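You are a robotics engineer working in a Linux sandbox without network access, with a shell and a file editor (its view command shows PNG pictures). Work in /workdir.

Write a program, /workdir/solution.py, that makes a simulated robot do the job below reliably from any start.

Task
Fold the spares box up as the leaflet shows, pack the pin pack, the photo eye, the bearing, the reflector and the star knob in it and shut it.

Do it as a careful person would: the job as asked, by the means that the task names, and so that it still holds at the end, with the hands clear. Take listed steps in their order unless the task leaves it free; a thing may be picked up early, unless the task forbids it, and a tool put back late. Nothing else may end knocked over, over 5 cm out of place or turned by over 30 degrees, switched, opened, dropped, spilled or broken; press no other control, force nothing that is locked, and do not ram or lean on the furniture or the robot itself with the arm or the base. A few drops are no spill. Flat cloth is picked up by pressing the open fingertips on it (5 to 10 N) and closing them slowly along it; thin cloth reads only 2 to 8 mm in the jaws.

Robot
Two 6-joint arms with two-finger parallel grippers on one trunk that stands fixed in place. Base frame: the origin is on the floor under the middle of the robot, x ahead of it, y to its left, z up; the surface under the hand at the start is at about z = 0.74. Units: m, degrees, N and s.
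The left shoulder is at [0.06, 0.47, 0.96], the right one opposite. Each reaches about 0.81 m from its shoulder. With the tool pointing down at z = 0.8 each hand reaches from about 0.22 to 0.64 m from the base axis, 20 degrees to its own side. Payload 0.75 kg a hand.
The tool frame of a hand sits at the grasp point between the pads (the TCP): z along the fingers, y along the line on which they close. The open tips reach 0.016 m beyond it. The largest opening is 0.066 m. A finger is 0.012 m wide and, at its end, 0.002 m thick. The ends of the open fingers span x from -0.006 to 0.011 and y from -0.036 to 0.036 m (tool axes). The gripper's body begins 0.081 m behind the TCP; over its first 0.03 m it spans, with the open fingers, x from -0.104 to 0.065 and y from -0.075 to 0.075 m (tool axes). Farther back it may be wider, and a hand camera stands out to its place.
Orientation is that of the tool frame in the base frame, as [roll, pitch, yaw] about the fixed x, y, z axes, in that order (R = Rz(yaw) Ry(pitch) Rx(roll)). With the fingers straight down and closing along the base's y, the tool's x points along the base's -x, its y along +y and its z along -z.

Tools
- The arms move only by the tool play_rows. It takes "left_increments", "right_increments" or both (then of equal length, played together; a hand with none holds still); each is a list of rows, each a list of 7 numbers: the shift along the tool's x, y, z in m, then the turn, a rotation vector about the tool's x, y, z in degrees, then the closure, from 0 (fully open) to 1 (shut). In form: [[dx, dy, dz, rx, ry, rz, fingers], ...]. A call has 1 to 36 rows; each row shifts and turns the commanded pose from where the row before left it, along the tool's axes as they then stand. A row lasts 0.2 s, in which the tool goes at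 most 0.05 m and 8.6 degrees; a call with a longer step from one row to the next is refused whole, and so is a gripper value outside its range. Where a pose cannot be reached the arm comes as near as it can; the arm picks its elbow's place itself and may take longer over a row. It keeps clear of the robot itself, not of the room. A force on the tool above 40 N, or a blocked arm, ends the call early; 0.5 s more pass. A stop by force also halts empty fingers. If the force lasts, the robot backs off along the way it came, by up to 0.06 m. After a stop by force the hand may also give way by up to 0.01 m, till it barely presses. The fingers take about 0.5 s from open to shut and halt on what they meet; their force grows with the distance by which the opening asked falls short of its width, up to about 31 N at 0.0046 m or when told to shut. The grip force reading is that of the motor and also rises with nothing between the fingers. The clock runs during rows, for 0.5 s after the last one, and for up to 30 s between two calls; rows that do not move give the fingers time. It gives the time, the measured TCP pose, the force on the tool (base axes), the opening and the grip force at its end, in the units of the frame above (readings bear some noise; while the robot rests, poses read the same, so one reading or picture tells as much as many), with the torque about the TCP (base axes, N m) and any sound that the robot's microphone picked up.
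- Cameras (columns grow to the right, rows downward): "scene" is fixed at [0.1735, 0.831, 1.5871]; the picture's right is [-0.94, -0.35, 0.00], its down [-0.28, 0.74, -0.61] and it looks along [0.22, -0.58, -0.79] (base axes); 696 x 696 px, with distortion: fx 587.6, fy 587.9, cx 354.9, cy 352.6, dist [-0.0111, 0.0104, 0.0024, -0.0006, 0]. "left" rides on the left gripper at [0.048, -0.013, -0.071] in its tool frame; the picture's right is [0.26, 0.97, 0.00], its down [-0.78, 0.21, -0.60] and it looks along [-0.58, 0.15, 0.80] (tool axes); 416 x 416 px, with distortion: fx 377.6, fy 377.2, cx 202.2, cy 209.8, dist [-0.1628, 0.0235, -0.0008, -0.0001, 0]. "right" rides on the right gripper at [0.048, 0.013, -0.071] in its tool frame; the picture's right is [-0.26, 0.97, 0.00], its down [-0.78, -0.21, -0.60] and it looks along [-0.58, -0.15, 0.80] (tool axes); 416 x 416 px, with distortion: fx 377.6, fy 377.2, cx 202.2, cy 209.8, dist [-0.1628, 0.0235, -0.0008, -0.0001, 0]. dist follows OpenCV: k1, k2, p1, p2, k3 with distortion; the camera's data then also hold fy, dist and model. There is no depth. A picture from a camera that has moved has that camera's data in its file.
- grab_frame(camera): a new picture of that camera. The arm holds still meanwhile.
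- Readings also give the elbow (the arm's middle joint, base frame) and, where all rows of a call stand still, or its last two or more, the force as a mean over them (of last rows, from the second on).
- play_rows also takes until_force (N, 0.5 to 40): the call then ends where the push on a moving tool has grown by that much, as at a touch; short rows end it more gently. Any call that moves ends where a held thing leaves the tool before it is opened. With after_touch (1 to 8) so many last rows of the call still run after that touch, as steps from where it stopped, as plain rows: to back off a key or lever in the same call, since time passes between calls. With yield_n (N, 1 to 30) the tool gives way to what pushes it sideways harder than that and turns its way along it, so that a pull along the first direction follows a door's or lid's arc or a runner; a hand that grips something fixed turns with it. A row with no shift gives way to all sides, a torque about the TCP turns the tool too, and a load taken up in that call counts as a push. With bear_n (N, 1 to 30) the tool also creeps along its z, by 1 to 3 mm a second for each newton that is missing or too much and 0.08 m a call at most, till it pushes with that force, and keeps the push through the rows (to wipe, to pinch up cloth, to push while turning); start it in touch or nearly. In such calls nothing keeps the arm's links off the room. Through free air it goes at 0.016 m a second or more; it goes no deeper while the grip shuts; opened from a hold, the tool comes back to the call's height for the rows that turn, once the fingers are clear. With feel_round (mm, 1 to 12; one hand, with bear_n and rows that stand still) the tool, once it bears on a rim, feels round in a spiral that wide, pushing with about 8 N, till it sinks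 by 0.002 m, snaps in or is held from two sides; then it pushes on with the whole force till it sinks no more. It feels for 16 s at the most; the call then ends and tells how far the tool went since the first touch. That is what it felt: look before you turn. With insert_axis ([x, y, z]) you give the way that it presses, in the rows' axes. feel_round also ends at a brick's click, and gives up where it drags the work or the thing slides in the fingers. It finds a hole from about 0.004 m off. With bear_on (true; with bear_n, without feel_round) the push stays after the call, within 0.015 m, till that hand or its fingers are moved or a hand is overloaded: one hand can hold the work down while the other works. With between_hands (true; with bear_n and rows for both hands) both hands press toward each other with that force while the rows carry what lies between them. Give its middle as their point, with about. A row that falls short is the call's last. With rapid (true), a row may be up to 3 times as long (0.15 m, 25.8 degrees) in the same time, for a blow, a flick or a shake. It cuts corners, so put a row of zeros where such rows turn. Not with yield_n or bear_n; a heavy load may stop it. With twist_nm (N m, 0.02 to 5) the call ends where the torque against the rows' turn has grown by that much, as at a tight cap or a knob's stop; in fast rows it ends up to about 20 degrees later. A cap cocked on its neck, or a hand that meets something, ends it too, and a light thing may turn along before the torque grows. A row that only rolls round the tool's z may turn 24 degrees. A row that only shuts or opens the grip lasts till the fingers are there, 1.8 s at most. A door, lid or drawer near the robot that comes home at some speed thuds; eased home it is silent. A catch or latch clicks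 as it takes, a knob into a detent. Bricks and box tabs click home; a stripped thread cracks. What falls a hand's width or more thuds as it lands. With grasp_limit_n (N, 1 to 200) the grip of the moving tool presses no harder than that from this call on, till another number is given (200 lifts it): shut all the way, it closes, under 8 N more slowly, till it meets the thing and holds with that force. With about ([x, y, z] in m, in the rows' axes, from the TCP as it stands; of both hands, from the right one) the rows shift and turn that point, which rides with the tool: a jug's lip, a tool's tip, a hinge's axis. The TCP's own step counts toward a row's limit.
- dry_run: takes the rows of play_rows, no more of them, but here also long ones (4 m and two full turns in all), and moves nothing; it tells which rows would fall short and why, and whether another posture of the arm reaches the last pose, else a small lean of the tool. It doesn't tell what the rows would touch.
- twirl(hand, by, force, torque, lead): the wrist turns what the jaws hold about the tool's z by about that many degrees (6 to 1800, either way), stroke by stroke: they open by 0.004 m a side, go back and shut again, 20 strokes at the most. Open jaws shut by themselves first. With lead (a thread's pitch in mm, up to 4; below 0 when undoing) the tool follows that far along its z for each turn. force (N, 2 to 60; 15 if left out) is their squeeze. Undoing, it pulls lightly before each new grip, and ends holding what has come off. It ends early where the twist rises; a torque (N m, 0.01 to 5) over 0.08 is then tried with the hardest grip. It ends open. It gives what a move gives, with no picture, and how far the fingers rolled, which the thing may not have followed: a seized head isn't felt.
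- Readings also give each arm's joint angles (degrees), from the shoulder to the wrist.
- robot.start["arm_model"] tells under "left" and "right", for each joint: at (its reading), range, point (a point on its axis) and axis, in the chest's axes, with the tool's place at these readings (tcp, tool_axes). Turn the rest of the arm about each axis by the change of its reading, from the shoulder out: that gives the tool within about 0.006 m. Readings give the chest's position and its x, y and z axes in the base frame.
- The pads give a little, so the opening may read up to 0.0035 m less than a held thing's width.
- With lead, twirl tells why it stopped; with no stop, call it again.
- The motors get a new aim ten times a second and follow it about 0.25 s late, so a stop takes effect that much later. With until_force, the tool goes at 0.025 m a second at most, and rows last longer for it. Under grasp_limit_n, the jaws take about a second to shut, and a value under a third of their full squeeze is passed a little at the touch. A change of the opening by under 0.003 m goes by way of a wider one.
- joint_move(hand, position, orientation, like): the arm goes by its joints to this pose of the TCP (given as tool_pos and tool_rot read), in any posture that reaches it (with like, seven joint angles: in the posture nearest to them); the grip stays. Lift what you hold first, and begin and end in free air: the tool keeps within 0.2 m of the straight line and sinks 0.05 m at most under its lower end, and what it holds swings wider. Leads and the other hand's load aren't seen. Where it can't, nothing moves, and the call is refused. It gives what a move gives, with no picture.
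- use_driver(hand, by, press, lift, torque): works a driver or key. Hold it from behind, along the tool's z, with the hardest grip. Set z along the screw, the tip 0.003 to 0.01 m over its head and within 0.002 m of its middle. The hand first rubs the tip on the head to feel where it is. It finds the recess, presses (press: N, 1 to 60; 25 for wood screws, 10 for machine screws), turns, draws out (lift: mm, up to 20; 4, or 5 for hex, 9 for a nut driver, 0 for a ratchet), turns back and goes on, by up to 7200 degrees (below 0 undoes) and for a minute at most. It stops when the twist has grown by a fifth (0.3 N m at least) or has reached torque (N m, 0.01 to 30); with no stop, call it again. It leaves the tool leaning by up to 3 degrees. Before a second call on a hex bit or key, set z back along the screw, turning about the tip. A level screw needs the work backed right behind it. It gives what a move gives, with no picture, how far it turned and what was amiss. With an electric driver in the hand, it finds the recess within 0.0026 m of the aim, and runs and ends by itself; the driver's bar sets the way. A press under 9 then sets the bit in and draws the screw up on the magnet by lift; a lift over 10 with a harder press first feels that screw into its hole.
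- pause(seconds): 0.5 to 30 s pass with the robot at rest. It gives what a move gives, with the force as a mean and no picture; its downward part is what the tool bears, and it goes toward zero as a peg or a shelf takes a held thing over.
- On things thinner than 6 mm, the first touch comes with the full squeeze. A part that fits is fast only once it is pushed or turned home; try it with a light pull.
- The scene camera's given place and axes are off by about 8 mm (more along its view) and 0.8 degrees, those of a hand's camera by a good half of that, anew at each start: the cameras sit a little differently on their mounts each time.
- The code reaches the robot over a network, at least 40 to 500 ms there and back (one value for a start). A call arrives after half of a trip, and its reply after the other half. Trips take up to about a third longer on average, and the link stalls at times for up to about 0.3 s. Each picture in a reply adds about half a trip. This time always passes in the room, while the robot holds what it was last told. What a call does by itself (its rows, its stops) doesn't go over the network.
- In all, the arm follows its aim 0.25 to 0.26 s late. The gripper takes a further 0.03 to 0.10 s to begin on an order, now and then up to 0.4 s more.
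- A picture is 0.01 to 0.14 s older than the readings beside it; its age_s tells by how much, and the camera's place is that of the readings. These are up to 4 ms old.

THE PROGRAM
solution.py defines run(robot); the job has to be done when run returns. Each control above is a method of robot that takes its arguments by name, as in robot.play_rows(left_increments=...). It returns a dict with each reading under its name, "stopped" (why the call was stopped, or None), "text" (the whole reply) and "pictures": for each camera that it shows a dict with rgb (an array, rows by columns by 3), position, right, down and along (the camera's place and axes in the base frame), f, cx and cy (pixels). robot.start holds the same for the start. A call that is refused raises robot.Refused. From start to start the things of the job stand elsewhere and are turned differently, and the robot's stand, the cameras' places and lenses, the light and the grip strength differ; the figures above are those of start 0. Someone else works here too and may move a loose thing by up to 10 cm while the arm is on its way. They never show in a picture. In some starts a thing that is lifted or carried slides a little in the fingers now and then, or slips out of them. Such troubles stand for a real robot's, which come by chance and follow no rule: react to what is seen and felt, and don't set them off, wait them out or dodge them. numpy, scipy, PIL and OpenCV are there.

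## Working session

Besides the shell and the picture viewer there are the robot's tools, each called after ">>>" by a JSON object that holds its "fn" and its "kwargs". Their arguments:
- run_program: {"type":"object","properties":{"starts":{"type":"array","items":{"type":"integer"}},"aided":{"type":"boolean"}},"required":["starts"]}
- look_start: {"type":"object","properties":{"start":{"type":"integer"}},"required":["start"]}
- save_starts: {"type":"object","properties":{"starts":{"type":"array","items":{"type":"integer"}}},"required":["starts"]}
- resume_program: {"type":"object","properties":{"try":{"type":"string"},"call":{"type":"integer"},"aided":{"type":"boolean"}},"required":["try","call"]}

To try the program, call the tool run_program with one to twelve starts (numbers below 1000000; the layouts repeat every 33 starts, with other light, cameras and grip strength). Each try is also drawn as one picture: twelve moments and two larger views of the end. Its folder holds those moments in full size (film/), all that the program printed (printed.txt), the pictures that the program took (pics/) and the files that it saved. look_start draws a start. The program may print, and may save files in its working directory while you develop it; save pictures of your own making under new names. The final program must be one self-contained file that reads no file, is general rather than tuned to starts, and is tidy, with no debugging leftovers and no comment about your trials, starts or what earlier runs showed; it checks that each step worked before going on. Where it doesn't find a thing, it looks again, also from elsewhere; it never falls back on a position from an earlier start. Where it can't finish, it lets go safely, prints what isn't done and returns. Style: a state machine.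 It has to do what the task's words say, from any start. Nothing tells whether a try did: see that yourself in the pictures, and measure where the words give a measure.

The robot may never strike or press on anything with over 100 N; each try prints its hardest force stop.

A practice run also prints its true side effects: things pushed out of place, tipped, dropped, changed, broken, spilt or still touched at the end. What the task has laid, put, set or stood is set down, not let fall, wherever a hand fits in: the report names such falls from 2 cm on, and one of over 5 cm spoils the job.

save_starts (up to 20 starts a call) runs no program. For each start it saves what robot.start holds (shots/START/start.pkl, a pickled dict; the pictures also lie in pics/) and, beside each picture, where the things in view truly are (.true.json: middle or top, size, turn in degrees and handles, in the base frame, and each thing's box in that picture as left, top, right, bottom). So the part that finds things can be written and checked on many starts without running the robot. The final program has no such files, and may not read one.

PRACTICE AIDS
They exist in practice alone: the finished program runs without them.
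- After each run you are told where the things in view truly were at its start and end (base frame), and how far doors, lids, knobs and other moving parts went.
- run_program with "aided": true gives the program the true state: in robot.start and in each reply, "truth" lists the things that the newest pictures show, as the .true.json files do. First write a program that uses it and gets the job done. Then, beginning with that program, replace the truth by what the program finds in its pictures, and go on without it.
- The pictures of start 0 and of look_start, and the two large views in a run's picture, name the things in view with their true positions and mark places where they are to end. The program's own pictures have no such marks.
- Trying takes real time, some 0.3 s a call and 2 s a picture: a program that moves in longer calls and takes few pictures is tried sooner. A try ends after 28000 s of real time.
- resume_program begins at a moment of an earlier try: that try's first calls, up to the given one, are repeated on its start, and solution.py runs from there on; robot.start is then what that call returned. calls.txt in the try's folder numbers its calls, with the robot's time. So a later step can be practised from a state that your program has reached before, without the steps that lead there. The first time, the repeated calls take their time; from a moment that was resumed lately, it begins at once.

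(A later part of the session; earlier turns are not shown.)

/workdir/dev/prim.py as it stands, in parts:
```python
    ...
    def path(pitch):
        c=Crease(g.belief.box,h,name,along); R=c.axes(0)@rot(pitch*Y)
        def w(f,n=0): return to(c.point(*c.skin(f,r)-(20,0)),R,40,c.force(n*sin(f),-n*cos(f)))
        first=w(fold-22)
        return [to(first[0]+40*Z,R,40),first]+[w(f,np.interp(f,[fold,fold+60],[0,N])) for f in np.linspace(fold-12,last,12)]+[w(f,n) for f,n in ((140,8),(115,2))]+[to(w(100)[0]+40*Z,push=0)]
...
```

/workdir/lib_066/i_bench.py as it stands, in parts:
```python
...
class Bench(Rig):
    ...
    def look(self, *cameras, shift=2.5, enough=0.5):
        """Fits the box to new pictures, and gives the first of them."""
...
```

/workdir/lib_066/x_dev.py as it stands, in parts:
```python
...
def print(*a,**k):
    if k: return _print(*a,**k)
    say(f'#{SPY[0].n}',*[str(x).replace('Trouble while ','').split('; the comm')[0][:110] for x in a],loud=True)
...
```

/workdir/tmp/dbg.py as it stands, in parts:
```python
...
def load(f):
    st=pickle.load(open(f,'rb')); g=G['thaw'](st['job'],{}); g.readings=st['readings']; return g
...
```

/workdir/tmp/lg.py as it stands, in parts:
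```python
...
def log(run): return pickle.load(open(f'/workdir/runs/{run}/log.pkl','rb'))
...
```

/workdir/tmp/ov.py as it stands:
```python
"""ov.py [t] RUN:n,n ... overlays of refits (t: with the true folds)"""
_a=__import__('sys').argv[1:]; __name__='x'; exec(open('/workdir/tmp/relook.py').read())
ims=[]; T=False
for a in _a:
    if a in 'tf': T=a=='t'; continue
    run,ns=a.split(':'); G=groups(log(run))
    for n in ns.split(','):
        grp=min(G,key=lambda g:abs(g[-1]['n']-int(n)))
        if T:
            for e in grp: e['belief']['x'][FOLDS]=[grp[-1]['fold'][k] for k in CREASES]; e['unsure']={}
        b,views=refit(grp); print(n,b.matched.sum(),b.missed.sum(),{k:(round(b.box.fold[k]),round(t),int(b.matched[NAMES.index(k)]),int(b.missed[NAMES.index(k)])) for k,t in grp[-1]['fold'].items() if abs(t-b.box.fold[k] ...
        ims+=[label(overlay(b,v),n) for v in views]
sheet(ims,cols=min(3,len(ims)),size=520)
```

```bash
cd /workdir && cat > tmp/fresh.py <<'EOF'
exec(open('/workdir/tmp/lg.py').read())
import re
rows=[]
for d in sorted(glob.glob('/workdir/runs/06[2-9]*')+glob.glob('/workdir/runs/07*')):
    run=os.path.basename(d)
    if len(sys.argv)>1 and not any(a in run for a in sys.argv[1:]): continue
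    try: calls=pickle.load(open(d+'/calls.pkl','rb')); L=pickle.load(open(d+'/log.pkl','rb'))
    except Exception: continue
    txt=open(d+'/log.txt').read()
    works=[(int(m[1]),m[2],float(m[3])) for m in re.finditer(r'#(\d+) work (\w+[-+]?) (-?\d+) ',txt)]
    for i,(n,name,f0) in enumerate(works):
        end=works[i+1][0] if i+1<len(works) else 9999
        cs=[c for c in calls if n<c['n']<=end]
        st=[c for c in cs if c['who'][1]=='stroke']
        if len(st)<2: continue
        un=[c for c in cs if c['who'][1]=='unpin']
        if not un: continue
        h='left' if 'left_increments' in st[0]['kw'] else 'right'
        fresh=st[0]['kw'].get('grasp_limit_n')==16.5
        before=[e for e in L if e['n']<st[0]['n']][-1]['fold'][name]
        after=[e for e in L if e['n']>un[0]['n'] and e['cam']=='scene']
        if not after: continue
        tr=after[0]['fold'][name]
        m=re.search(r'#%d look.*->%s=(-?\d+)'%(after[0]['n'],re.escape(name)),txt)
        g=[c for c in cs if c['who'][1]=='ground_outer_finger']
        pin=[c for c in cs if c['n']<st[0]['n']][-1]
        if fresh or f0<31: rows.append((name,run,n,fresh,f0,before,tr,int(m[1]) if m else -99,len(g),[ (round(c['r'][h+'_opening']*1000,1),round(c['r'][h+'_finger_force'])) for c in st], round(pin['r'][h+'_contact_force'][2]),np.array(pin['r'][h+'_wrist_torque']).round(1)*10))
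for r in sorted(rows,key=lambda r:(not r[3],r[0],r[6])):
    if r[3]: print(r[0],r[1][:3],r[1][9:],r[2],'true %.0f->%.0f seen %d'%r[5:8],'g',*r[8:])
EOF
python tmp/fresh.py 066 | cut -c1-150
```

```text
flap 066 49 400 true 0->0 seen 0 g 6 [(60.5, 16), (50.7, 0), (50.3, 0)] 20 [-8. -0.  0.]
flap 066 25 436 true 0->0 seen 0 g 4 [(60.4, 15), (50.9, 0), (50.8, 0)] 18 [-8. -0. -0.]
flap 066 38 417 true 0->1 seen -1 g 6 [(61.8, 15), (50.4, 0), (50.4, 0)] 20 [-6.  1. -0.]
flap 066 32 521 true 1->7 seen 6 g 6 [(61.2, 14), (50.9, 0), (50.6, 0)] 21 [-8. -1. -1.]
flap 066 49 419 true 0->10 seen 8 g 4 [(61.2, 15), (59.3, 14), (56.2, 12)] 19 [-5.  1. -0.]
flap 066 30 590 true 1->10 seen 8 g 5 [(61.2, 16), (55.3, 10), (55.3, 10)] 16 [-6. -1. -1.]
flap 066 48 479 true 1->10 seen 9 g 3 [(63.2, 16), (55.4, 11), (55.4, 10)] 20 [-6.  2.  0.]
flap 066 38 436 true 1->10 seen 7 g 4 [(62.8, 16), (55.6, 12), (55.6, 12)] 18 [-8. -1.  0.]
flap 066 25 453 true 0->10 seen 9 g 2 [(63.0, 15), (55.9, 10), (55.8, 10)] 16 [-7. -1.  0.]
flap 066 33 442 true 0->11 seen 9 g 4 [(61.6, 15), (56.8, 11), (56.6, 11)] 20 [-8. -1. -1.]
flap 066 34 464 true 0->11 seen 11 g 3 [(62.5, 16), (58.6, 14), (58.5, 13)] 20 [-8. -2. -1.]
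inner 066 30 325 true -0->-1 seen 10 g 5 [(57.8, 12), (52.7, 5), (52.5, 5)] 16 [6. 1. 0.]
inner 066 26 252 true -0->-1 seen 10 g 4 [(57.0, 15), (52.4, 3), (52.4, 3)] 18 [ 4. -0.  2.]
inner 066 26 233 true -0->-0 seen 2 g 5 [(56.4, 10), (48.6, 0), (48.3, 0)] 15 [ 7. -1.  1.]
inner 066 48 281 true -0->-0 seen 1 g 5 [(62.8, 15), (50.0, 0), (50.2, 0)] 19 [ 7. -0. -0.]
inner 066 32 298 true -0->-0 seen 1 g 6 [(60.7, 15), (48.2, 0), (48.0, 0)] 17 [7. 0. 1.]
inner 066 32 318 true -0->3 seen 3 g 3 [(64.3, 16), (48.0, 0), (47.8, 0)] 18 [ 8. -1.  1.]
inner 066 29 322 true -0->5 seen 7 g 5 [(60.0, 16), (48.4, 0), (48.4, 0)] 18 [8. 0. 0.]
inner 066 33 269 true -0->10 seen 11 g 5 [(60.3, 14), (53.1, 5), (53.1, 6)] 20 [ 8.  0. -0.]
inner 066 49 238 true -0->11 seen 13 g 5 [(60.1, 16), (53.0, 4), (53.0, 4)] 19 [7. 0. 1.]
inner 066 48 300 true -0->11 seen 13 g 5 [(59.6, 11), (52.5, 5), (52.3, 5)] 17 [ 7. -0.  1.]
inner 066 34 300 true -0->11 seen 12 g 3 [(61.5, 14), (53.5, 7), (53.4, 7)] 17 [ 5.  1. -0.]
inner 066 25 266 true -0->12 seen 13 g 6 [(62.6, 14), (52.1, 6), (51.8, 6)] 20 [8. 0. 0.]
inner 066 17 245 true -0->13 seen 13 g 5 [(61.5, 15), (53.8, 7), (53.6, 6)] 20 [5. 0. 0.]
inner 066 38 232 true -0->14 seen 14 g 5 [(62.0, 14), (53.2, 8), (53.2, 7)] 20 [ 8. -0.  0.]
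inner 066 32 332 true 3->14 seen 14 g 6 [(62.4, 14), (51.8, 5), (51.6, 4)] 18 [ 8. -0.  1.]
side+ 066 33 21 true 0->0 seen 1 g 2 [(62.6, 15), (50.6, 0), (50.4, 0)] 16 [ 1. -7.  0.]
side+ 066 33 38 true 0->0 seen 1 g 3 [(62.8, 16), (50.6, 0), (50.6, 0)] 17 [ 0. -6. -0.]
side+ 066 20 19 true 0->0 seen 3 g 6 [(58.5, 15), (50.2, 0), (50.2, 0)] 12 [-1. -6.  1.]
side+ 066 29 120 true 0->0 seen -1 g 5 [(61.4, 17), (51.2, 0), (50.8, 0)] 23 [ 0.  9. -0.]
side+ 066 29 138 true 0->0 seen 0 g 7 [(58.0, 17), (51.0, 0), (50.8, 0)] 21 [ 1.  4. -1.]
side+ 066 20 38 true 0->0 seen 3 g 6 [(59.7, 15), (50.2, 0), (50.2, 0)] 11 [-2. -6.  0.]
side+ 066 20 55 true 0->2 seen 3 g 4 [(61.6, 14), (50.2, 0), (49.8, 0)] 17 [-2. -7. -0.]
side+ 066 29 156 true 0->3 seen 2 g 6 [(58.8, 15), (50.8, 0), (50.8, 0)] 25 [1. 9. 1.]
side+ 066 26 18 true 0->4 seen 3 g 5 [(62.9, 16), (50.5, 0), (50.2, 0)] 24 [ 2.  9. -2.]
side+ 066 26 36 true 4->4 seen 3 g 5 [(63.2, 16), (61.3, 0)] 18 [ 1.  7. -1.]
side+ 066 49 76 true 0->4 seen 4 g 5 [(61.6, 16), (51.1, 0), (50.7, 0)] 19 [-3.  7. -1.]
side+ 066 34 89 true 0->6 seen 5 g 6 [(64.3, 15), (54.0, 0), (49.2, 0)] 22 [-6.  6. -1.]
side+ 066 48 52 true 0->8 seen 7 g 5 [(62.4, 15), (60.3, 14), (50.0, 0)] 24 [ 2. 10. -0.]
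side+ 066 32 148 true 0->9 seen 9 g 5 [(61.0, 15), (54.0, 9), (54.0, 9)] 20 [ 1.  8. -0.]
side+ 066 25 18 true 0->9 seen 9 g 4 [(61.4, 15), (55.9, 11), (55.9, 10)] 25 [-0.  8. -2.]
side+ 066 33 56 true 0->9 seen 9 g 2 [(59.3, 14), (56.6, 14), (56.4, 14)] 16 [ 1. -7. -0.]
side+ 066 17 93 true 0->10 seen 9 g 4 [(60.1, 16), (56.1, 12), (55.9, 12)] 21 [ 2.  8. -0.]
side+ 066 30 20 true 0->10 seen 9 g 5 [(61.5, 14), (55.0, 8), (55.0, 9)] 22 [-0. 10. -2.]
side+ 066 38 93 true 0->10 seen 9 g 4 [(61.2, 16), (59.2, 14), (58.8, 15)] 20 [4. 8. 0.]
side+ 066 26 51 true 4->10 seen 9 g 7 [(63.2, 16), (54.5, 8), (54.5, 8)] 19 [ 1.  4. -0.]
side+ 066 20 70 true 2->11 seen 13 g 0 [(59.7, 14), (57.0, 14), (55.9, 13)] 18 [-1. -5.  1.]
side+ 066 29 173 true 3->11 seen 11 g 6 [(58.6, 15), (56.8, 14), (56.4, 13)] 21 [0. 7. 1.]
side+ 066 49 94 true 4->12 seen 11 g 0 [(60.8, 15), (54.2, 10), (54.2, 9)] 21 [-2.  5.  0.]
side+ 066 48 81 true 22->24 seen 23 g 8 [(54.8, 7), (52.3, 0), (52.1, 0)] 18 [ 1.  8. -1.]
side+ 066 25 46 true 22->31 seen 29 g 5 [(57.4, 16), (52.6, 1), (52.4, 0)] 23 [ 0. 10. -1.]
side- 066 17 18 true 0->0 seen 2 g 2 [(63.0, 16), (50.6, 0), (50.4, 0)] 22 [-3. -7. -1.]
side- 066 32 30 true 0->0 seen 0 g 4 [(57.1, 16), (50.9, 0), (50.6, 0)] 12 [-1. -7.  0.]
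side- 066 34 18 true 0->0 seen 1 g 3 [(62.4, 16), (50.6, 0), (50.5, 0)] 23 [ 7. -7.  2.]
side- 066 29 21 true 0->0 seen 0 g 3 [(62.2, 14), (51.0, 0), (50.8, 0)] 18 [-2. -8. -0.]
side- 066 29 38 true 0->0 seen 1 g 3 [(62.4, 14), (50.4, 0), (50.4, 0)] 17 [-2. -8.  0.]
side- 066 29 52 true 0->0 seen 0 g 5 [(63.2, 16), (51.2, 0), (51.2, 0)] 18 [-2. -9.  1.]
side- 066 38 31 true 0->0 seen 1 g 3 [(63.2, 15), (51.2, 0), (51.2, 0)] 14 [-2. -7. -1.]
side- 066 30 133 true 0->1 seen 2 g 5 [(59.5, 15), (50.5, 0), (50.5, 0)] 15 [ 1. -5.  1.]
side- 066 48 140 true 0->4 seen 3 g 3 [(62.8, 16), (50.8, 0), (50.8, 0)] 20 [ 0. -8.  1.]
side- 066 34 34 true 0->5 seen 5 g 3 [(62.0, 17), (53.2, 0), (49.4, 0)] 22 [ 6. -7.  1.]
side- 066 17 35 true 0->6 seen 5 g 4 [(62.4, 16), (50.2, 0), (50.2, 0)] 21 [-2. -6.  0.]
side- 066 25 117 true 0->6 seen 6 g 3 [(62.5, 15), (51.8, 0), (50.4, 0)] 22 [ 1. -8.  1.]
side- 066 49 18 true 0->6 seen 7 g 5 [(63.6, 16), (51.9, 0), (50.3, 0)] 23 [ 4. -5.  2.]
side- 066 32 47 true 0->9 seen 8 g 5 [(58.8, 16), (53.3, 4), (53.0, 4)] 11 [-1. -7.  0.]
side- 066 20 113 true 0->9 seen 10 g 4 [(63.5, 16), (54.7, 10), (54.7, 10)] 21 [4. 8. 1.]
side- 066 26 118 true 0->9 seen 10 g 3 [(60.2, 16), (56.4, 11), (56.4, 11)] 16 [-0. -9. -0.]
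side- 066 29 68 true 0->10 seen 9 g 2 [(62.8, 15), (56.2, 12), (56.0, 12)] 14 [-1. -4.  0.]
side- 066 33 101 true 0->10 seen 9 g 3 [(62.1, 16), (55.7, 9), (55.7, 9)] 23 [ 1.  7. -1.]
side- 066 30 151 true 1->10 seen 8 g 5 [(60.5, 16), (58.7, 15), (58.5, 15)] 22 [ 2. -8.  0.]
side- 066 38 49 true 0->12 seen 12 g 3 [(64.0, 15), (61.2, 15), (61.0, 14)] 18 [-0. -8.  1.]
side- 066 48 156 true 4->12 seen 11 g 0 [(61.3, 15), (55.9, 11), (55.9, 12)] 16 [ 2. -6. -2.]
wing+ 066 25 387 true 1->6 seen 6 g 5 [(62.8, 15), (51.8, 0), (50.0, 0)] 19 [2. 6. 0.]
wing+ 066 34 417 true 0->7 seen 19 g 4 [(62.9, 17), (51.0, 0), (49.6, 0)] 22 [ 1.  9. -0.]
wing+ 066 32 473 true 1->8 seen 8 g 5 [(61.9, 15), (49.9, 0), (49.9, 0)] 18 [ 0.  8. -0.]
wing+ 066 26 494 true 1->8 seen 20 g 4 [(61.6, 15), (51.0, 0), (51.0, 0)] 21 [2. 8. 1.]
wing+ 066 48 430 true 1->9 seen 14 g 5 [(62.6, 16), (60.3, 14), (50.2, 0)] 21 [ 1. 10. -1.]
wing+ 066 49 353 true 1->10 seen 15 g 4 [(61.6, 15), (56.9, 9), (55.8, 9)] 20 [2. 8. 0.]
wing+ 066 30 544 true 1->10 seen 10 g 2 [(62.5, 16), (60.2, 14), (56.0, 10)] 21 [ 2.  6. -1.]
wing+ 066 38 369 true 1->10 seen 10 g 5 [(61.2, 15), (57.0, 13), (56.8, 13)] 21 [2. 5. 0.]
wing+ 066 33 402 true 1->11 seen 15 g 6 [(60.7, 17), (58.7, 15), (58.4, 14)] 23 [ 3.  9. -1.]
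wing+ 066 26 523 true 6->13 seen 18 g 6 [(60.2, 16), (55.4, 9), (55.1, 9)] 20 [ 1.  8. -1.]
wing- 066 30 394 true 0->0 seen 4 g 5 [(60.7, 14), (51.0, 0), (51.0, 0)] 20 [ 1. -7.  1.]
wing- 066 30 413 true 0->0 seen 5 g 0 [(59.5, 15), (50.3, 0), (50.0, 0)] 18 [ 2. -7.  1.]
wing- 066 30 434 true 0->0 seen 5 g 3 [(60.2, 15), (51.5, 0), (51.2, 0)] 16 [ 1. -8. -1.]
wing- 066 30 483 true 0->0 seen 5 g 4 [(58.0, 16), (51.0, 0), (51.0, 0)] 15 [ 0. -6. -1.]
wing- 066 26 344 true 0->0 seen 8 g 3 [(60.2, 16), (51.0, 0), (51.0, 0)] 24 [  2. -10.   2.]
wing- 066 26 368 true 2->0 seen 12 g 4 [(59.7, 16), (50.5, 0), (50.5, 0)] 20 [ 1. -9.  1.]
wing- 066 26 393 true 0->0 seen 12 g 6 [(60.2, 16), (50.8, 0), (50.5, 0)] 25 [  2. -10.   1.]
wing- 066 26 420 true 1->0 seen 13 g 4 [(61.0, 15), (51.0, 0), (51.0, 0)] 17 [ 0. -7. -1.]
wing- 066 32 400 true 0->0 seen 5 g 4 [(61.2, 14), (50.6, 0), (50.4, 0)] 24 [  1. -10.   1.]
wing- 066 30 458 true 0->1 seen 5 g 4 [(56.3, 11), (51.0, 0), (51.0, 0)] 14 [-0. -6. -1.]
wing- 066 38 305 true 0->1 seen 2 g 4 [(61.6, 14), (51.4, 0), (51.2, 0)] 17 [ 0. -7. -1.]
wing- 066 26 316 true 0->1 seen 7 g 4 [(62.4, 16), (50.5, 0), (50.5, 0)] 17 [-0. -8. -0.]
wing- 066 33 338 true 0->1 seen 1 g 6 [(59.1, 16), (51.1, 0), (51.1, 0)] 20 [ 1. -8.  1.]
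wing- 066 48 368 true 0->1 seen 4 g 5 [(62.6, 15), (50.6, 0), (50.6, 0)] 23 [ 1. -9.  1.]
wing- 066 32 428 true 0->2 seen 6 g 4 [(61.7, 14), (50.4, 0), (50.4, 0)] 20 [ 0. -8. -0.]
wing- 066 48 387 true 1->3 seen 8 g 0 [(62.6, 16), (49.8, 0), (49.8, 0)] 19 [ 2. -6. -1.]
wing- 066 49 306 true 0->3 seen 11 g 3 [(61.2, 15), (51.1, 0), (51.1, 0)] 18 [ 0. -8.  1.]
wing- 066 38 323 true 1->5 seen 6 g 4 [(61.2, 16), (50.0, 0), (50.0, 0)] 18 [ 0. -8. -1.]
wing- 066 25 337 true 0->10 seen 12 g 5 [(60.8, 14), (58.6, 16), (58.3, 15)] 23 [ 3. -8.  1.]
wing- 066 33 358 true 1->10 seen 10 g 3 [(61.6, 14), (56.1, 12), (55.9, 12)] 23 [ 1. -8.  1.]
wing- 066 30 508 true 1->10 seen 13 g 4 [(62.0, 16), (55.5, 12), (55.3, 11)] 19 [ 1. -8.  0.]
wing- 066 34 370 true 0->10 seen 7 g 3 [(62.7, 16), (60.6, 16), (60.4, 16)] 21 [ 0. -7.  1.]
wing- 066 26 445 true 2->11 seen 16 g 6 [(60.2, 15), (58.3, 14), (58.3, 14)] 21 [ 1. -8.  1.]
```

```bash
cd /workdir && cat tmp/relook.py | head -40; python tmp/ov.py f 066_start17:289 t 066_start17:289
```

```text
"""relook.py RUN [from to]: refits the logged looks from the logged priors"""
exec(open('/workdir/tmp/lg.py').read())
import time
def groups(L):
    G=[]
    for e in L:
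        if G and G[-1][-1]['n']==e['n']-1 and e['cam']!=G[-1][-1]['cam'] and len(G[-1])<2: G[-1].append(e)
        else: G.append([e])
    return G
def conv(u):
    if OLD or not u or isinstance(next(iter(u.values()))[0],dict): return u
    r={k:[{k:a} for a in v] for k,v in u.items() if k not in('front','top') and not(k=='inner' and 'front' in u)}
    if 'front' in u: r['f']=[dict(zip(('front','top','inner'),o)) for o in ((89,80,99),(50,50,47),(51,31,69),(45,5,20),(25,3,15),(3,0,12))]
    return r
OLD=os.environ.get('OLD')
if OLD: exec(compile(''.join(open(f).read() for f in sorted(glob.glob('/workdir/lib_063/[a-w]_*.py'))),'lib','exec'))
def refit(grp,shift=5):
    g=Bench.__new__(Bench); g.belief=belief(grp[0]); g.unsure=conv(grp[0]['unsure']); views=[]
    for e in grp:
        v=view(e,g.belief); views.append(v)
        g.readings=e['last']; g.arm={h:Arm(g,h) for h in HANDS}; g.mask(v)
    g.belief.expect_box(shift=shift,turn=shift/2.5); g.belief.loosen_folds(1.0)
    b=g.best_fit(g.belief,views)
    for v in views: b.place(v)
    return b,views
def overlay(b,v,size=520):
    rim=visible_rim(b.box,v); uv=rim.uv; off,found,hid=find_borders(v,rim,3) if len(uv) else ([],[],[])
    im=v.rgb; o=np.zeros(2)
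    if v.camera=='scene': u=np.clip(v.project(b.box.at(0,60)).astype(int),150,546); o=u-150; im=im[o[1]:o[1]+300,o[0]:o[0]+300]
    k=size/len(im); im=cv2.resize(im,(size,size),interpolation=cv2.INTER_CUBIC)
    for q,d,f,h in zip(uv,off,found,hid): cv2.circle(im,tuple(((q-o+.5)*k).astype(int)),1,(0,255,0) if f and abs(d)<1.5 else (0,0,255) if h else (255,0,0),-1)
    return im
if __name__=='__main__':
  for run in sys.argv[1].split(','):
    L=log(run); lo,hi=map(int,sys.argv[2:4]) if len(sys.argv)>2 else (19,9999); ims=[]
    for grp in groups(L):
        e=grp[-1]
        if not lo<=e['n']<=hi: continue
        t=time.process_time(); b,views=refit(grp); seen={TN[k[11:]] for x in grp for k in x['truth'] if k[11:] in TN}
        bad=' '.join(f"{k}={b.box.fold[k]:.0f}({a:.0f},was {belief(grp[0]).box.fold[k]:.0f}; {b.matched[NAMES.index(k)]}/{b.missed[NAMES.index(k)]})" for k,a in e['fold'].items() if abs(a-b.box.fold[k])>5 and k in seen)
289 449 94 {'front': (46, 89, 0, 9), 'top': (18, 80, 0, 0), 'inner': (39, 99, 35, 71), 'front ear+': (84, 90, 0, 2), 'side-': (85, 90, 103, 0), 'front ear-': (80, 90, 14, 4), 'back ear-': (-27, -32, 45, 3)}
289 418 21 {'side-': (87, 90, 102, 0)}
```

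View /workdir/tmp/m.png

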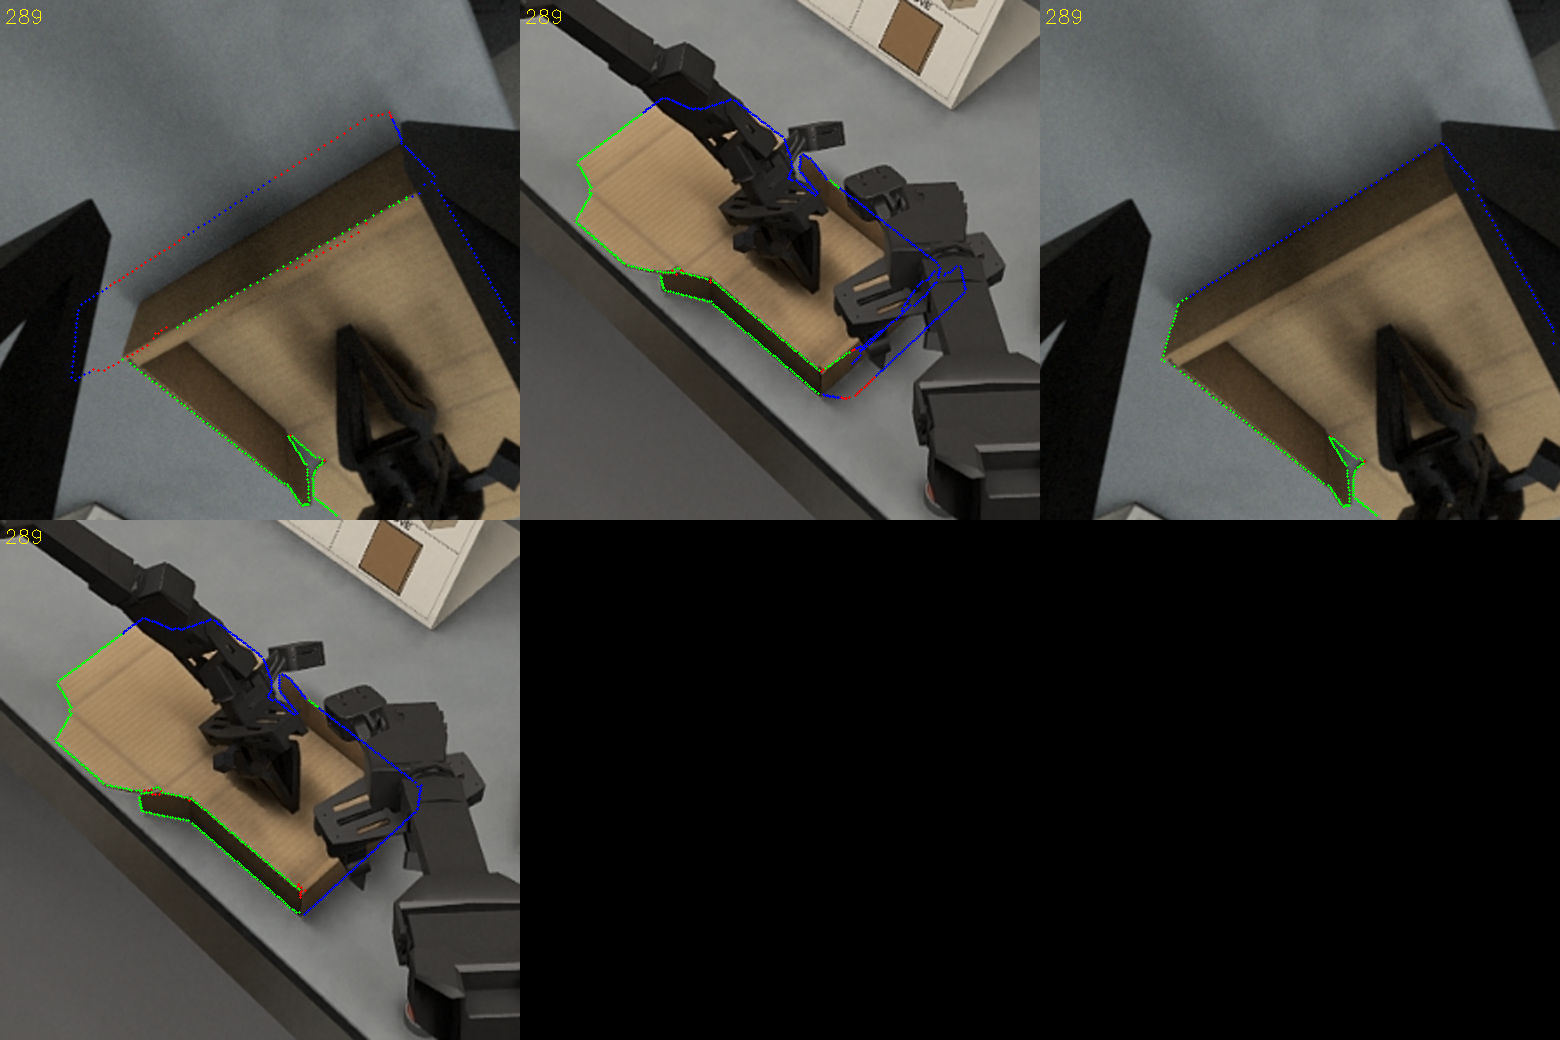

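```bash
cd /workdir && cat lib/c_see.py lib/d_est.py
```

```text
# ---------------------------------------------------------------- pictures

def sample(image, uv):
    uv = np.asarray(uv, np.float32)
    flat = uv.reshape(len(uv), -1, 2)
    return cv2.remap(image, flat[..., 0], flat[..., 1], cv2.INTER_LINEAR, borderMode=cv2.BORDER_REPLICATE).reshape(
        uv.shape[:-1] + image.shape[2:])


def disc(radius):
    return cv2.getStructuringElement(cv2.MORPH_ELLIPSE, (2 * radius + 1,) * 2)


class View:
    """A picture freed of distortion, with its camera's place p and axes R (columns: right, down, along)."""

    def __init__(self, camera, picture):
        self.camera = camera
        self.focal = vec(picture['f'], picture.get('fy', picture['f']))
        self.centre = vec(picture['cx'], picture['cy'])
        K = np.array([[self.focal[0], 0, self.centre[0]], [0, self.focal[1], self.centre[1]], [0, 0, 1]])
        self.rgb = cv2.undistort(np.ascontiguousarray(picture['rgb']), K, np.array(picture.get('dist', [0] * 5), float))
        self.size = len(self.rgb)
        u, _, vt = np.linalg.svd(np.array([picture['right'], picture['down'], picture['along']]).T)
        self.p, self.R = from_metres(picture['position']), u @ vt
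        self.soft = cv2.GaussianBlur(self.rgb.astype(np.float32), (0, 0), 0.7)
        red, blue = self.soft[..., 0], self.soft[..., 2]
        self.tan = (red - blue) / (red + blue + 120)
        self.shade = -0.15 * np.log(red + 10)
        dark = ((self.soft.max(2) < 75) & (self.tan < 0.08)).astype(np.uint8)
        thick = 2 if camera == 'scene' else 5
        self.hidden = cv2.dilate(cv2.morphologyEx(dark, cv2.MORPH_OPEN, disc(thick)), disc(thick)).astype(np.float32)
        self.arms = np.zeros_like(self.hidden)

    def project(self, points):
        local = (np.asarray(points) - self.p) @ self.R
        return local[..., :2] / np.maximum(local[..., 2:], 1) * self.focal + self.centre

    def rays(self, uv):
        plane = (np.asarray(uv, float) - self.centre) / self.focal
        return np.concatenate([plane, np.ones_like(plane[..., :1])], -1) @ self.R.T

    def at_height(self, uv, z):
        rays = self.rays(uv)
        return self.p + rays * ((z - self.p[2]) / rays[..., 2:])

    def inside(self, uv, margin=0):
        return np.all((uv > margin) & (uv < self.size - 1 - margin), -1)


# ---------------------------------------------------------------- fitting the box to pictures

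TABS = [[(s * 32, -178.5), (s * 61.5, -178.5), (s * 64, -175), (s * 30, -175)][::s] for s in (1, -1)]
SLOTS = [[(s * 29, -75.3), (s * 29, -71.3), (s * 64.7, -71.3), (s * 64.7, -75.3)][::s] for s in (1, -1)]
SHEETS = [(name, PANELS[name][3]) for name in NAMES] + [('inner', tab) for tab in TABS]


def sides_of(outline):
    """Starting corners, directions, lengths and outward normals of an anticlockwise outline."""
    corners = np.array(outline, float)
    along = np.roll(corners, -1, 0) - corners
    length = np.linalg.norm(along, axis=1)
    along /= length[:, None]
    return corners, along, length, along[:, ::-1] * (1, -1)


def within(outline, xy, margin=0.0):
    corners, _, _, out = sides_of(outline)
    return np.all(xy @ out.T - (corners * out).sum(1) < margin, -1)


def rim_points(spacing=3.0):
    """Points along all panel borders in the flat blank: panel, place, outward normal and whether it is a cut edge."""
    rows = []
    for name, outline in SHEETS + [('base', slot) for slot in SLOTS]:
        for corner, along, length, out in zip(*sides_of(outline)):
            count = int((length - 2) / spacing + 1)
            for t in (np.arange(count) + 0.5) / count * (length - 2) + 1:
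                rows.append((NAMES.index(name), *(corner + t * along), *out))
    rows = np.array(rows)
    beyond = rows[:, 1:3] + 0.5 * rows[:, 3:5]
    joined = np.any([within(outline, beyond) for _, outline in SHEETS], 0)
    cut = ~joined | np.any([within(slot[::-1], beyond) for slot in SLOTS], 0)
    return rows[:, 0].astype(int), np.c_[rows[:, 1:3], 0 * cut], np.c_[rows[:, 3:5], 0 * cut], cut


RIM_PANEL, RIM_POINT, RIM_OUT, RIM_CUT = rim_points()
CARRIES = np.array([[crease in carried_by(name) for crease in CREASES] for name in NAMES])


def card_depth(frames, view, uv):
    """How far along each pixel's ray the first card face lies, and that face's panel (-1 for none)."""
    rays = view.rays(uv)
    depth, panel = np.full(len(uv), np.inf), np.full(len(uv), -1)
    for name, outline in SHEETS:
        R, t = frames[name]
        eye, way = (view.p - t) @ R, rays @ R
        reach = (np.sign(eye[2]) * CARD / 2 - eye[2]) / (way[:, 2] + 1e-9)
        xy = eye[:2] + way[:, :2] * reach[:, None]
        hit = (reach > 0) & (reach < depth) & within(outline, xy, 0.01)
        if name == 'base':
            hit &= ~np.any([within(slot[::-1], xy) for slot in SLOTS], 0)
        depth[hit], panel[hit] = reach[hit], NAMES.index(name)
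    return depth, panel


Rim = namedtuple('Rim', 'points uv across panel shaded')


def visible_rim(box, view):
    """The border points that this view should show: place, pixel, outward pixel normal and panel.

    Most are where tan card ends. At the shaded ones a steep, dark panel ends before level, bright card.
    """
    frames = box.frames()
    turns, shifts = (np.array([frames[name][k] for name in NAMES]) for k in (0, 1))
    R, t = turns[RIM_PANEL], shifts[RIM_PANEL]
    middle, out, normal = t + np.einsum('nij,nj->ni', R, RIM_POINT), np.einsum('nij,nj->ni', R, RIM_OUT), R[:, :, 2]
    face = normal * np.sign(((view.p - middle) * normal).sum(1))[:, None]
    points = middle + face * CARD / 2
    uv = view.project(points)
    depth = (points - view.p) @ view.R[:, 2]
    along = view.project(points + np.cross(normal, out)) - uv
    across = along[:, ::-1] * (1, -1) / (np.linalg.norm(along, axis=1)[:, None] + 1e-9)
    spread = ((view.project(points + out) - uv) * across).sum(1)
    across *= np.sign(spread)[:, None]
    edge_width = ((view.project(points - face * CARD) - uv) * across).sum(1)
    keep = view.inside(uv, 3) & (depth > 30) & (np.abs(spread) > 0.08)
    points, uv, across, panel, depth, face, edge_width, cut = (
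        values[keep] for values in (points, uv, across, RIM_PANEL, depth, face, edge_width, RIM_CUT))
    seen = (card_depth(frames, view, uv - 0.5 * across)[1] == panel) & (card_depth(frames, view, uv - 2.5 * across)[1] >= 0)
    behind, backdrop = card_depth(frames, view, uv + (1.5 + np.maximum(edge_width, 0))[:, None] * across)
    clear = np.isinf(behind) & np.isinf(card_depth(frames, view, uv + 0.5 * across)[0])
    shaded = (backdrop >= 0) & (behind > depth + 6) & (face[:, 2] < 0.4) & (np.abs(turns[backdrop, 2, 2]) > 0.8)
    points[shaded & (edge_width > 0)] -= CARD * face[shaded & (edge_width > 0)]
    keep = seen & (clear | shaded | (cut & (edge_width > 1.5) & (behind > depth + 1.5)))
    return Rim(points[keep], view.project(points[keep]), across[keep], panel[keep], shaded[keep])


def find_borders(view, rim, reach):
    """For each expected border the offset at which the card really ends; also whether it was found or is hidden."""
    uv, reach = rim.uv, np.broadcast_to(reach, len(rim.uv))[:, None]
    steps = np.arange(-np.ceil(reach.max()) - 1.5, reach.max() + 1.6, 0.5)
    line = uv[:, None] + steps[:, None] * rim.across[:, None]
    level = np.where(rim.shaded[:, None], sample(view.shade, line), sample(view.tan, line))
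    drop = level[:, :-4] - level[:, 4:]
    steps, line = steps[2:-2], line[:, 2:-2]
    peak = (drop[:, 1:-1] >= drop[:, :-2]) & (drop[:, 1:-1] > drop[:, 2:]) & (drop[:, 1:-1] > 0.035)
    peak &= (sample(view.hidden, line[:, 1:-1]) < 0.5) & view.inside(line[:, 1:-1], 2) & (np.abs(steps[1:-1]) <= reach)
    score = peak * np.minimum(drop[:, 1:-1], 0.1) * np.exp(-(steps[1:-1] / reach) ** 2 * 2)
    best = score.argmax(1) + 1
    a, b, c = (drop[np.arange(len(uv)), best + k] for k in (-1, 0, 1))
    offset = steps[best] + 0.25 * (a - c) / np.minimum(a - 2 * b + c, -1e-6)
    return offset, score.max(1) > 0, sample(view.hidden, uv) > 0.5


def pixel_slopes(view, points, across):
    """Pixels along each normal for one millimetre of each point's shift."""
    local = (points - view.p) @ view.R
    weighted = across * view.focal
    return np.c_[weighted, -(weighted * local[:, :2]).sum(1) / local[:, 2]] / local[:, 2:] @ view.R.T


def rigid_columns(slopes, points, pivot):
    return np.c_[slopes, np.radians(np.cross(points - pivot, slopes))]


def box_cloud(box):
    """Points along all the borders of the box's panels and across the lid."""
    frames = box.frames()
    R, t = (np.array([frames[name][k] for name in NAMES])[RIM_PANEL[::4]] for k in (0, 1))
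    lid = np.array(list(product(range(-60, 61, 20), range(140, 261, 20), [0]))) @ frames['lid'][0].T + frames['lid'][1]
    return np.r_[t + np.einsum('nij,nj->ni', R, RIM_POINT[::4]), lid]


def hull_of(points):
    return cv2.convexHull(points[:, :2].astype(np.float32))[:, 0].astype(float)


def outside(hull, points):
    """How far points lie outside an anticlockwise convex outline, seen from above."""
    corners, _, _, out = sides_of(hull)
    return (points[..., :2] @ out.T - (corners * out).sum(1)).max(-1)


# ---------------------------------------------------------------- what is known of the arms, the cameras and the box

OFFSET = {'left': slice(0, 6), 'right': slice(18, 24)}
PLAY = {'left': slice(6, 12), 'right': slice(24, 30)}
MOUNT = {'left': slice(12, 18), 'right': slice(30, 36), 'scene': slice(36, 42)}
STAND, FOLDS = slice(42, 48), slice(48, 62)
OFFSET_SPREAD, PLAY_SPREAD = vec(0.8, 0.4, 0.5, 2.5, 1.5, 2), vec(0.08, 0.08, 0.1, 0.25, 0.25, 0.2)


def read_pose(readings, hand):
    R = Rotation.from_euler('xyz', readings[hand + '_tool_rot'], degrees=True).as_matrix()
    return from_metres(readings[hand + '_tool_pos']) + TIP_BEYOND_TCP * R[:, 2], R


class Belief:
    """A Kalman filter over the joints' offsets and play, the cameras' mounts, the box's place and its creases."""

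    def __init__(self, start):
        arm = np.r_[OFFSET_SPREAD, PLAY_SPREAD, 4, 4, 4, 0.4, 0.4, 0.4]
        self.x = np.zeros(FOLDS.stop)
        self.P = np.diag(np.r_[arm, arm, 7, 7, 9, 0.7, 0.7, 0.7, 10, 10, 0.1, 0.05, 0.05, 3, np.full(len(CREASES), 0.2)] ** 2)
        self.matched = self.missed = np.zeros(len(NAMES))
        self.seat = {}
        for hand in HANDS:
            p, R = read_pose(start, hand)
            view = View(hand, start['pictures'][hand])
            self.seat[hand] = (view.p - p) @ R, R.T @ view.R

    def copy(self):
        twin = copy.copy(self)
        twin.x, twin.P = self.x.copy(), self.P.copy()
        return twin

    @property
    def box(self):
        stand = self.x[STAND]
        return Box(stand[:3], rot(stand[3:] * (1, 1, 0)) @ rot(stand[5] * Z), dict(zip(CREASES, self.x[FOLDS])))

    def offsets(self, hand):
        return self.x[OFFSET[hand]] + self.x[PLAY[hand]]

    def reset(self, where, mean, spread):
        self.x[where] = mean
        self.P[where, :] = self.P[:, where] = 0
        index = np.arange(len(self.x))[where]
        self.P[index, index] = np.square(spread)

    def expect_box(self, p=None, yaw=None, shift=5.0, turn=2.0, tilt=0.3):
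        """The box may have moved: take it to stand about here, on the table."""
        p = self.box.p if p is None else p
        yaw = self.x[STAND][5] if yaw is None else yaw
        self.reset(STAND, [p[0], p[1], 0, 0, 0, yaw], [shift, shift, 0.1 + tilt, tilt, tilt, turn])

    def expect_fold(self, name, angle=None, spread=5.0):
        index = FOLDS.start + CREASES.index(name)
        self.reset(index, self.x[index] if angle is None else angle, spread)

    def loosen_folds(self, spread):
        """Creases that have been bent creep a little."""
        index = FOLDS.start + np.flatnonzero(np.abs(self.x[FOLDS]) > 3)
        self.P[index, index] += spread ** 2

    def agreement(self, crease=None):
        """The share of the expected borders that the last fit found, of the whole box or beyond a crease."""
        panels = slice(None) if crease is None else CARRIES[:, CREASES.index(crease)]
        return self.matched[panels].sum() / (self.matched[panels].sum() + self.missed[panels].sum() + 5)

    @property
    def merit(self):
        return self.matched.sum() - self.missed.sum() / 2

    def adopt(self, view):
        """Notes the joint readings behind a new picture."""
        view.given = view.p, view.R
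        if view.camera in HANDS:
            at, axes = self.seat[view.camera]
            R = view.R @ axes.T
            view.joints = inverse(view.camera, view.p - R @ at, R)
            self.reset(PLAY[view.camera], 0, PLAY_SPREAD)
        self.place(view)
        return view

    def place(self, view):
        """Puts a view's camera where it is believed to have been."""
        mount = self.x[MOUNT[view.camera]]
        if view.camera == 'scene':
            view.p, view.R = view.given[0] + mount[:3], rot(mount[3:]) @ view.given[1]
        else:
            at, axes = self.seat[view.camera]
            view.chain = chain(view.camera, view.joints + self.offsets(view.camera))
            p, R = view.chain[2:]
            view.p, view.R = p + R @ (at + mount[:3]), R @ rot(mount[3:]) @ axes

    def camera_columns(self, view, points, slopes, on_hand=False):
        """How the state moves fixed points (or points that ride on the hand) across a picture."""
        J = np.zeros((len(points), len(self.x)))
        mount = -rigid_columns(slopes, points, view.p)
        if view.camera in HANDS:
            pivots, axes, _, R = view.chain
            mount = np.c_[mount[:, :3] @ R, mount[:, 3:] @ R]
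            if not on_hand:
                turns = np.radians(np.cross(points[:, None] - pivots, slopes[:, None]))
                J[:, OFFSET[view.camera]] = J[:, PLAY[view.camera]] = -(turns * axes).sum(2)
        J[:, MOUNT[view.camera]] = mount
        return J

    def rim_columns(self, view, points, across, panel):
        box = self.box
        slopes = pixel_slopes(view, points, across)
        J = self.camera_columns(view, points, slopes)
        J[:, STAND] = rigid_columns(slopes, points, box.p)
        frames = box.frames()
        for k, name in enumerate(CREASES):
            (R, t), (_, at, out, _) = frames[name], PANELS[name]
            turn = np.radians(np.cross(points - t - R @ vec(*at, 0), slopes)) @ R @ vec(out[1], -out[0], 0)
            J[:, FOLDS.start + k] = turn * CARRIES[panel, k]
        return J

    def observe(self, J, miss, spread):
        gain = self.P @ J.T @ np.linalg.inv(J @ self.P @ J.T + np.eye(len(J)) * spread ** 2)
        self.x += gain @ miss
        self.P -= gain @ J @ self.P

    def fit_fingertips(self, view, opening):
        """Finds the camera's shift on its mount from the corners of the open fingertips, where they stand out."""
        p, R = view.chain[2:]
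        m = -MIRROR[view.camera]
        corners = np.array([p + R @ vec(7.5, side * m * (opening / 2 + 1), 0) for side in (-1, 1)])
        window = np.stack(np.meshgrid(*[np.arange(-55, 55, 0.5)] * 2), -1)
        misses = []
        for uv, way in zip(view.project(corners), (unit((0.8 * m, -0.6)), unit((-0.15 * m, -1)))):
            light = sample(view.soft.sum(2), window + uv)
            _, labels, stats, _ = cv2.connectedComponentsWithStats((light < np.percentile(light, [3, 60]).mean()).astype(np.uint8))
            if len(stats) < 2:
                return
            finger = window[labels == 1 + stats[1:, cv2.CC_STAT_AREA].argmax()]
            misses.append(finger[finger @ way > (finger @ way).max() - 0.4].mean(0))
        points, across = np.repeat(corners, 2, 0), np.tile(np.eye(2), (2, 1))
        J = self.camera_columns(view, points, pixel_slopes(view, points, across), on_hand=True)
        miss = np.ravel(misses)
        if miss @ np.linalg.solve(J @ self.P @ J.T + np.eye(4) * 6, miss) < 22:
            self.observe(J, miss, 2.0)
            self.place(view)

    def take_in(self, view, seen):
        """Takes in a rough sighting: the box as it seems to stand in this view."""
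        spots = [(x, y) for x in (-70, 70) for y in (-70, 70)]
        aim = self.box.local(view.at_height(view.centre, 0))
        points, apparent = (np.repeat([box.at(aim[0] + x, aim[1] + y) for x, y in spots], 2, 0) for box in (self.box, seen))
        across = np.tile(np.eye(2), (len(spots), 1))
        miss = ((view.project(apparent) - view.project(points)) * across).sum(1)
        self.observe(self.rim_columns(view, points, across, np.zeros(len(points), int)), miss, 14.0)
        self.place(view)

    def fit(self, views, widest=40):
        """Fits the box's borders to the views, and counts by panel the border points that match and that do not."""
        prior, weight = self.x.copy(), np.linalg.inv(self.P)
        self.matched = self.missed = np.zeros(len(NAMES))
        for limit in [r for r in (40, 30, 20, 14, 9, 6, 4) if r <= widest] + [3, 3]:
            borders = [border for view in views if (border := self.borders(view, limit))]
            if not borders:
                self.x = prior
                return self
            J, miss, reach, found, hidden, panel = map(np.concatenate, zip(*borders))
            scale, step = np.maximum(reach / 5, 0.7), np.zeros(len(prior))
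            for soften in (3, 2, 1, 1):
                w = found / (1 + ((miss - J @ step) / (soften * scale)) ** 2) / (3 * scale) ** 2
                H = J.T @ (J * w[:, None]) + weight
                step = np.linalg.solve(H, J.T @ (w * miss) - weight @ (self.x - prior))
            self.x += step
        self.P = np.linalg.inv(H)
        good = found & (np.abs(miss - J @ step) < 1.5)
        self.matched, self.missed = (np.bincount(panel[which], minlength=len(NAMES)) for which in (good, ~good & ~hidden))
        return self

    def scan(self, views, name):
        """The angle of a crease at which most borders fall near real ones, with all else as it is."""
        def merit(angle):
            total = 0
            for view in views:
                rim = visible_rim(box.but({name: angle}), view)
                if len(rim.uv):
                    reach = np.maximum(2.5 * view.focal[0] / np.linalg.norm(rim.points - view.p, axis=1), 2)
                    _, found, hidden = find_borders(view, rim, reach)
                    total += found.sum() - (~found & ~hidden).sum() / 2
            return total
        box = self.box
        for view in views:
            self.place(view)
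        return max(range(-60 if 'ear' in name else 0, 130, 5), key=merit)

    def borders(self, view, limit):
        self.place(view)
        rim = visible_rim(self.box, view)
        if len(rim.uv) == 0:
            return None
        J = self.rim_columns(view, rim.points, rim.across, rim.panel)
        reach = np.clip(2.5 * np.sqrt(((J @ self.P) * J).sum(1)), 3, limit)
        offset, found, hidden = find_borders(view, rim, reach)
        return J, offset * found, reach, found, hidden, rim.panel
```

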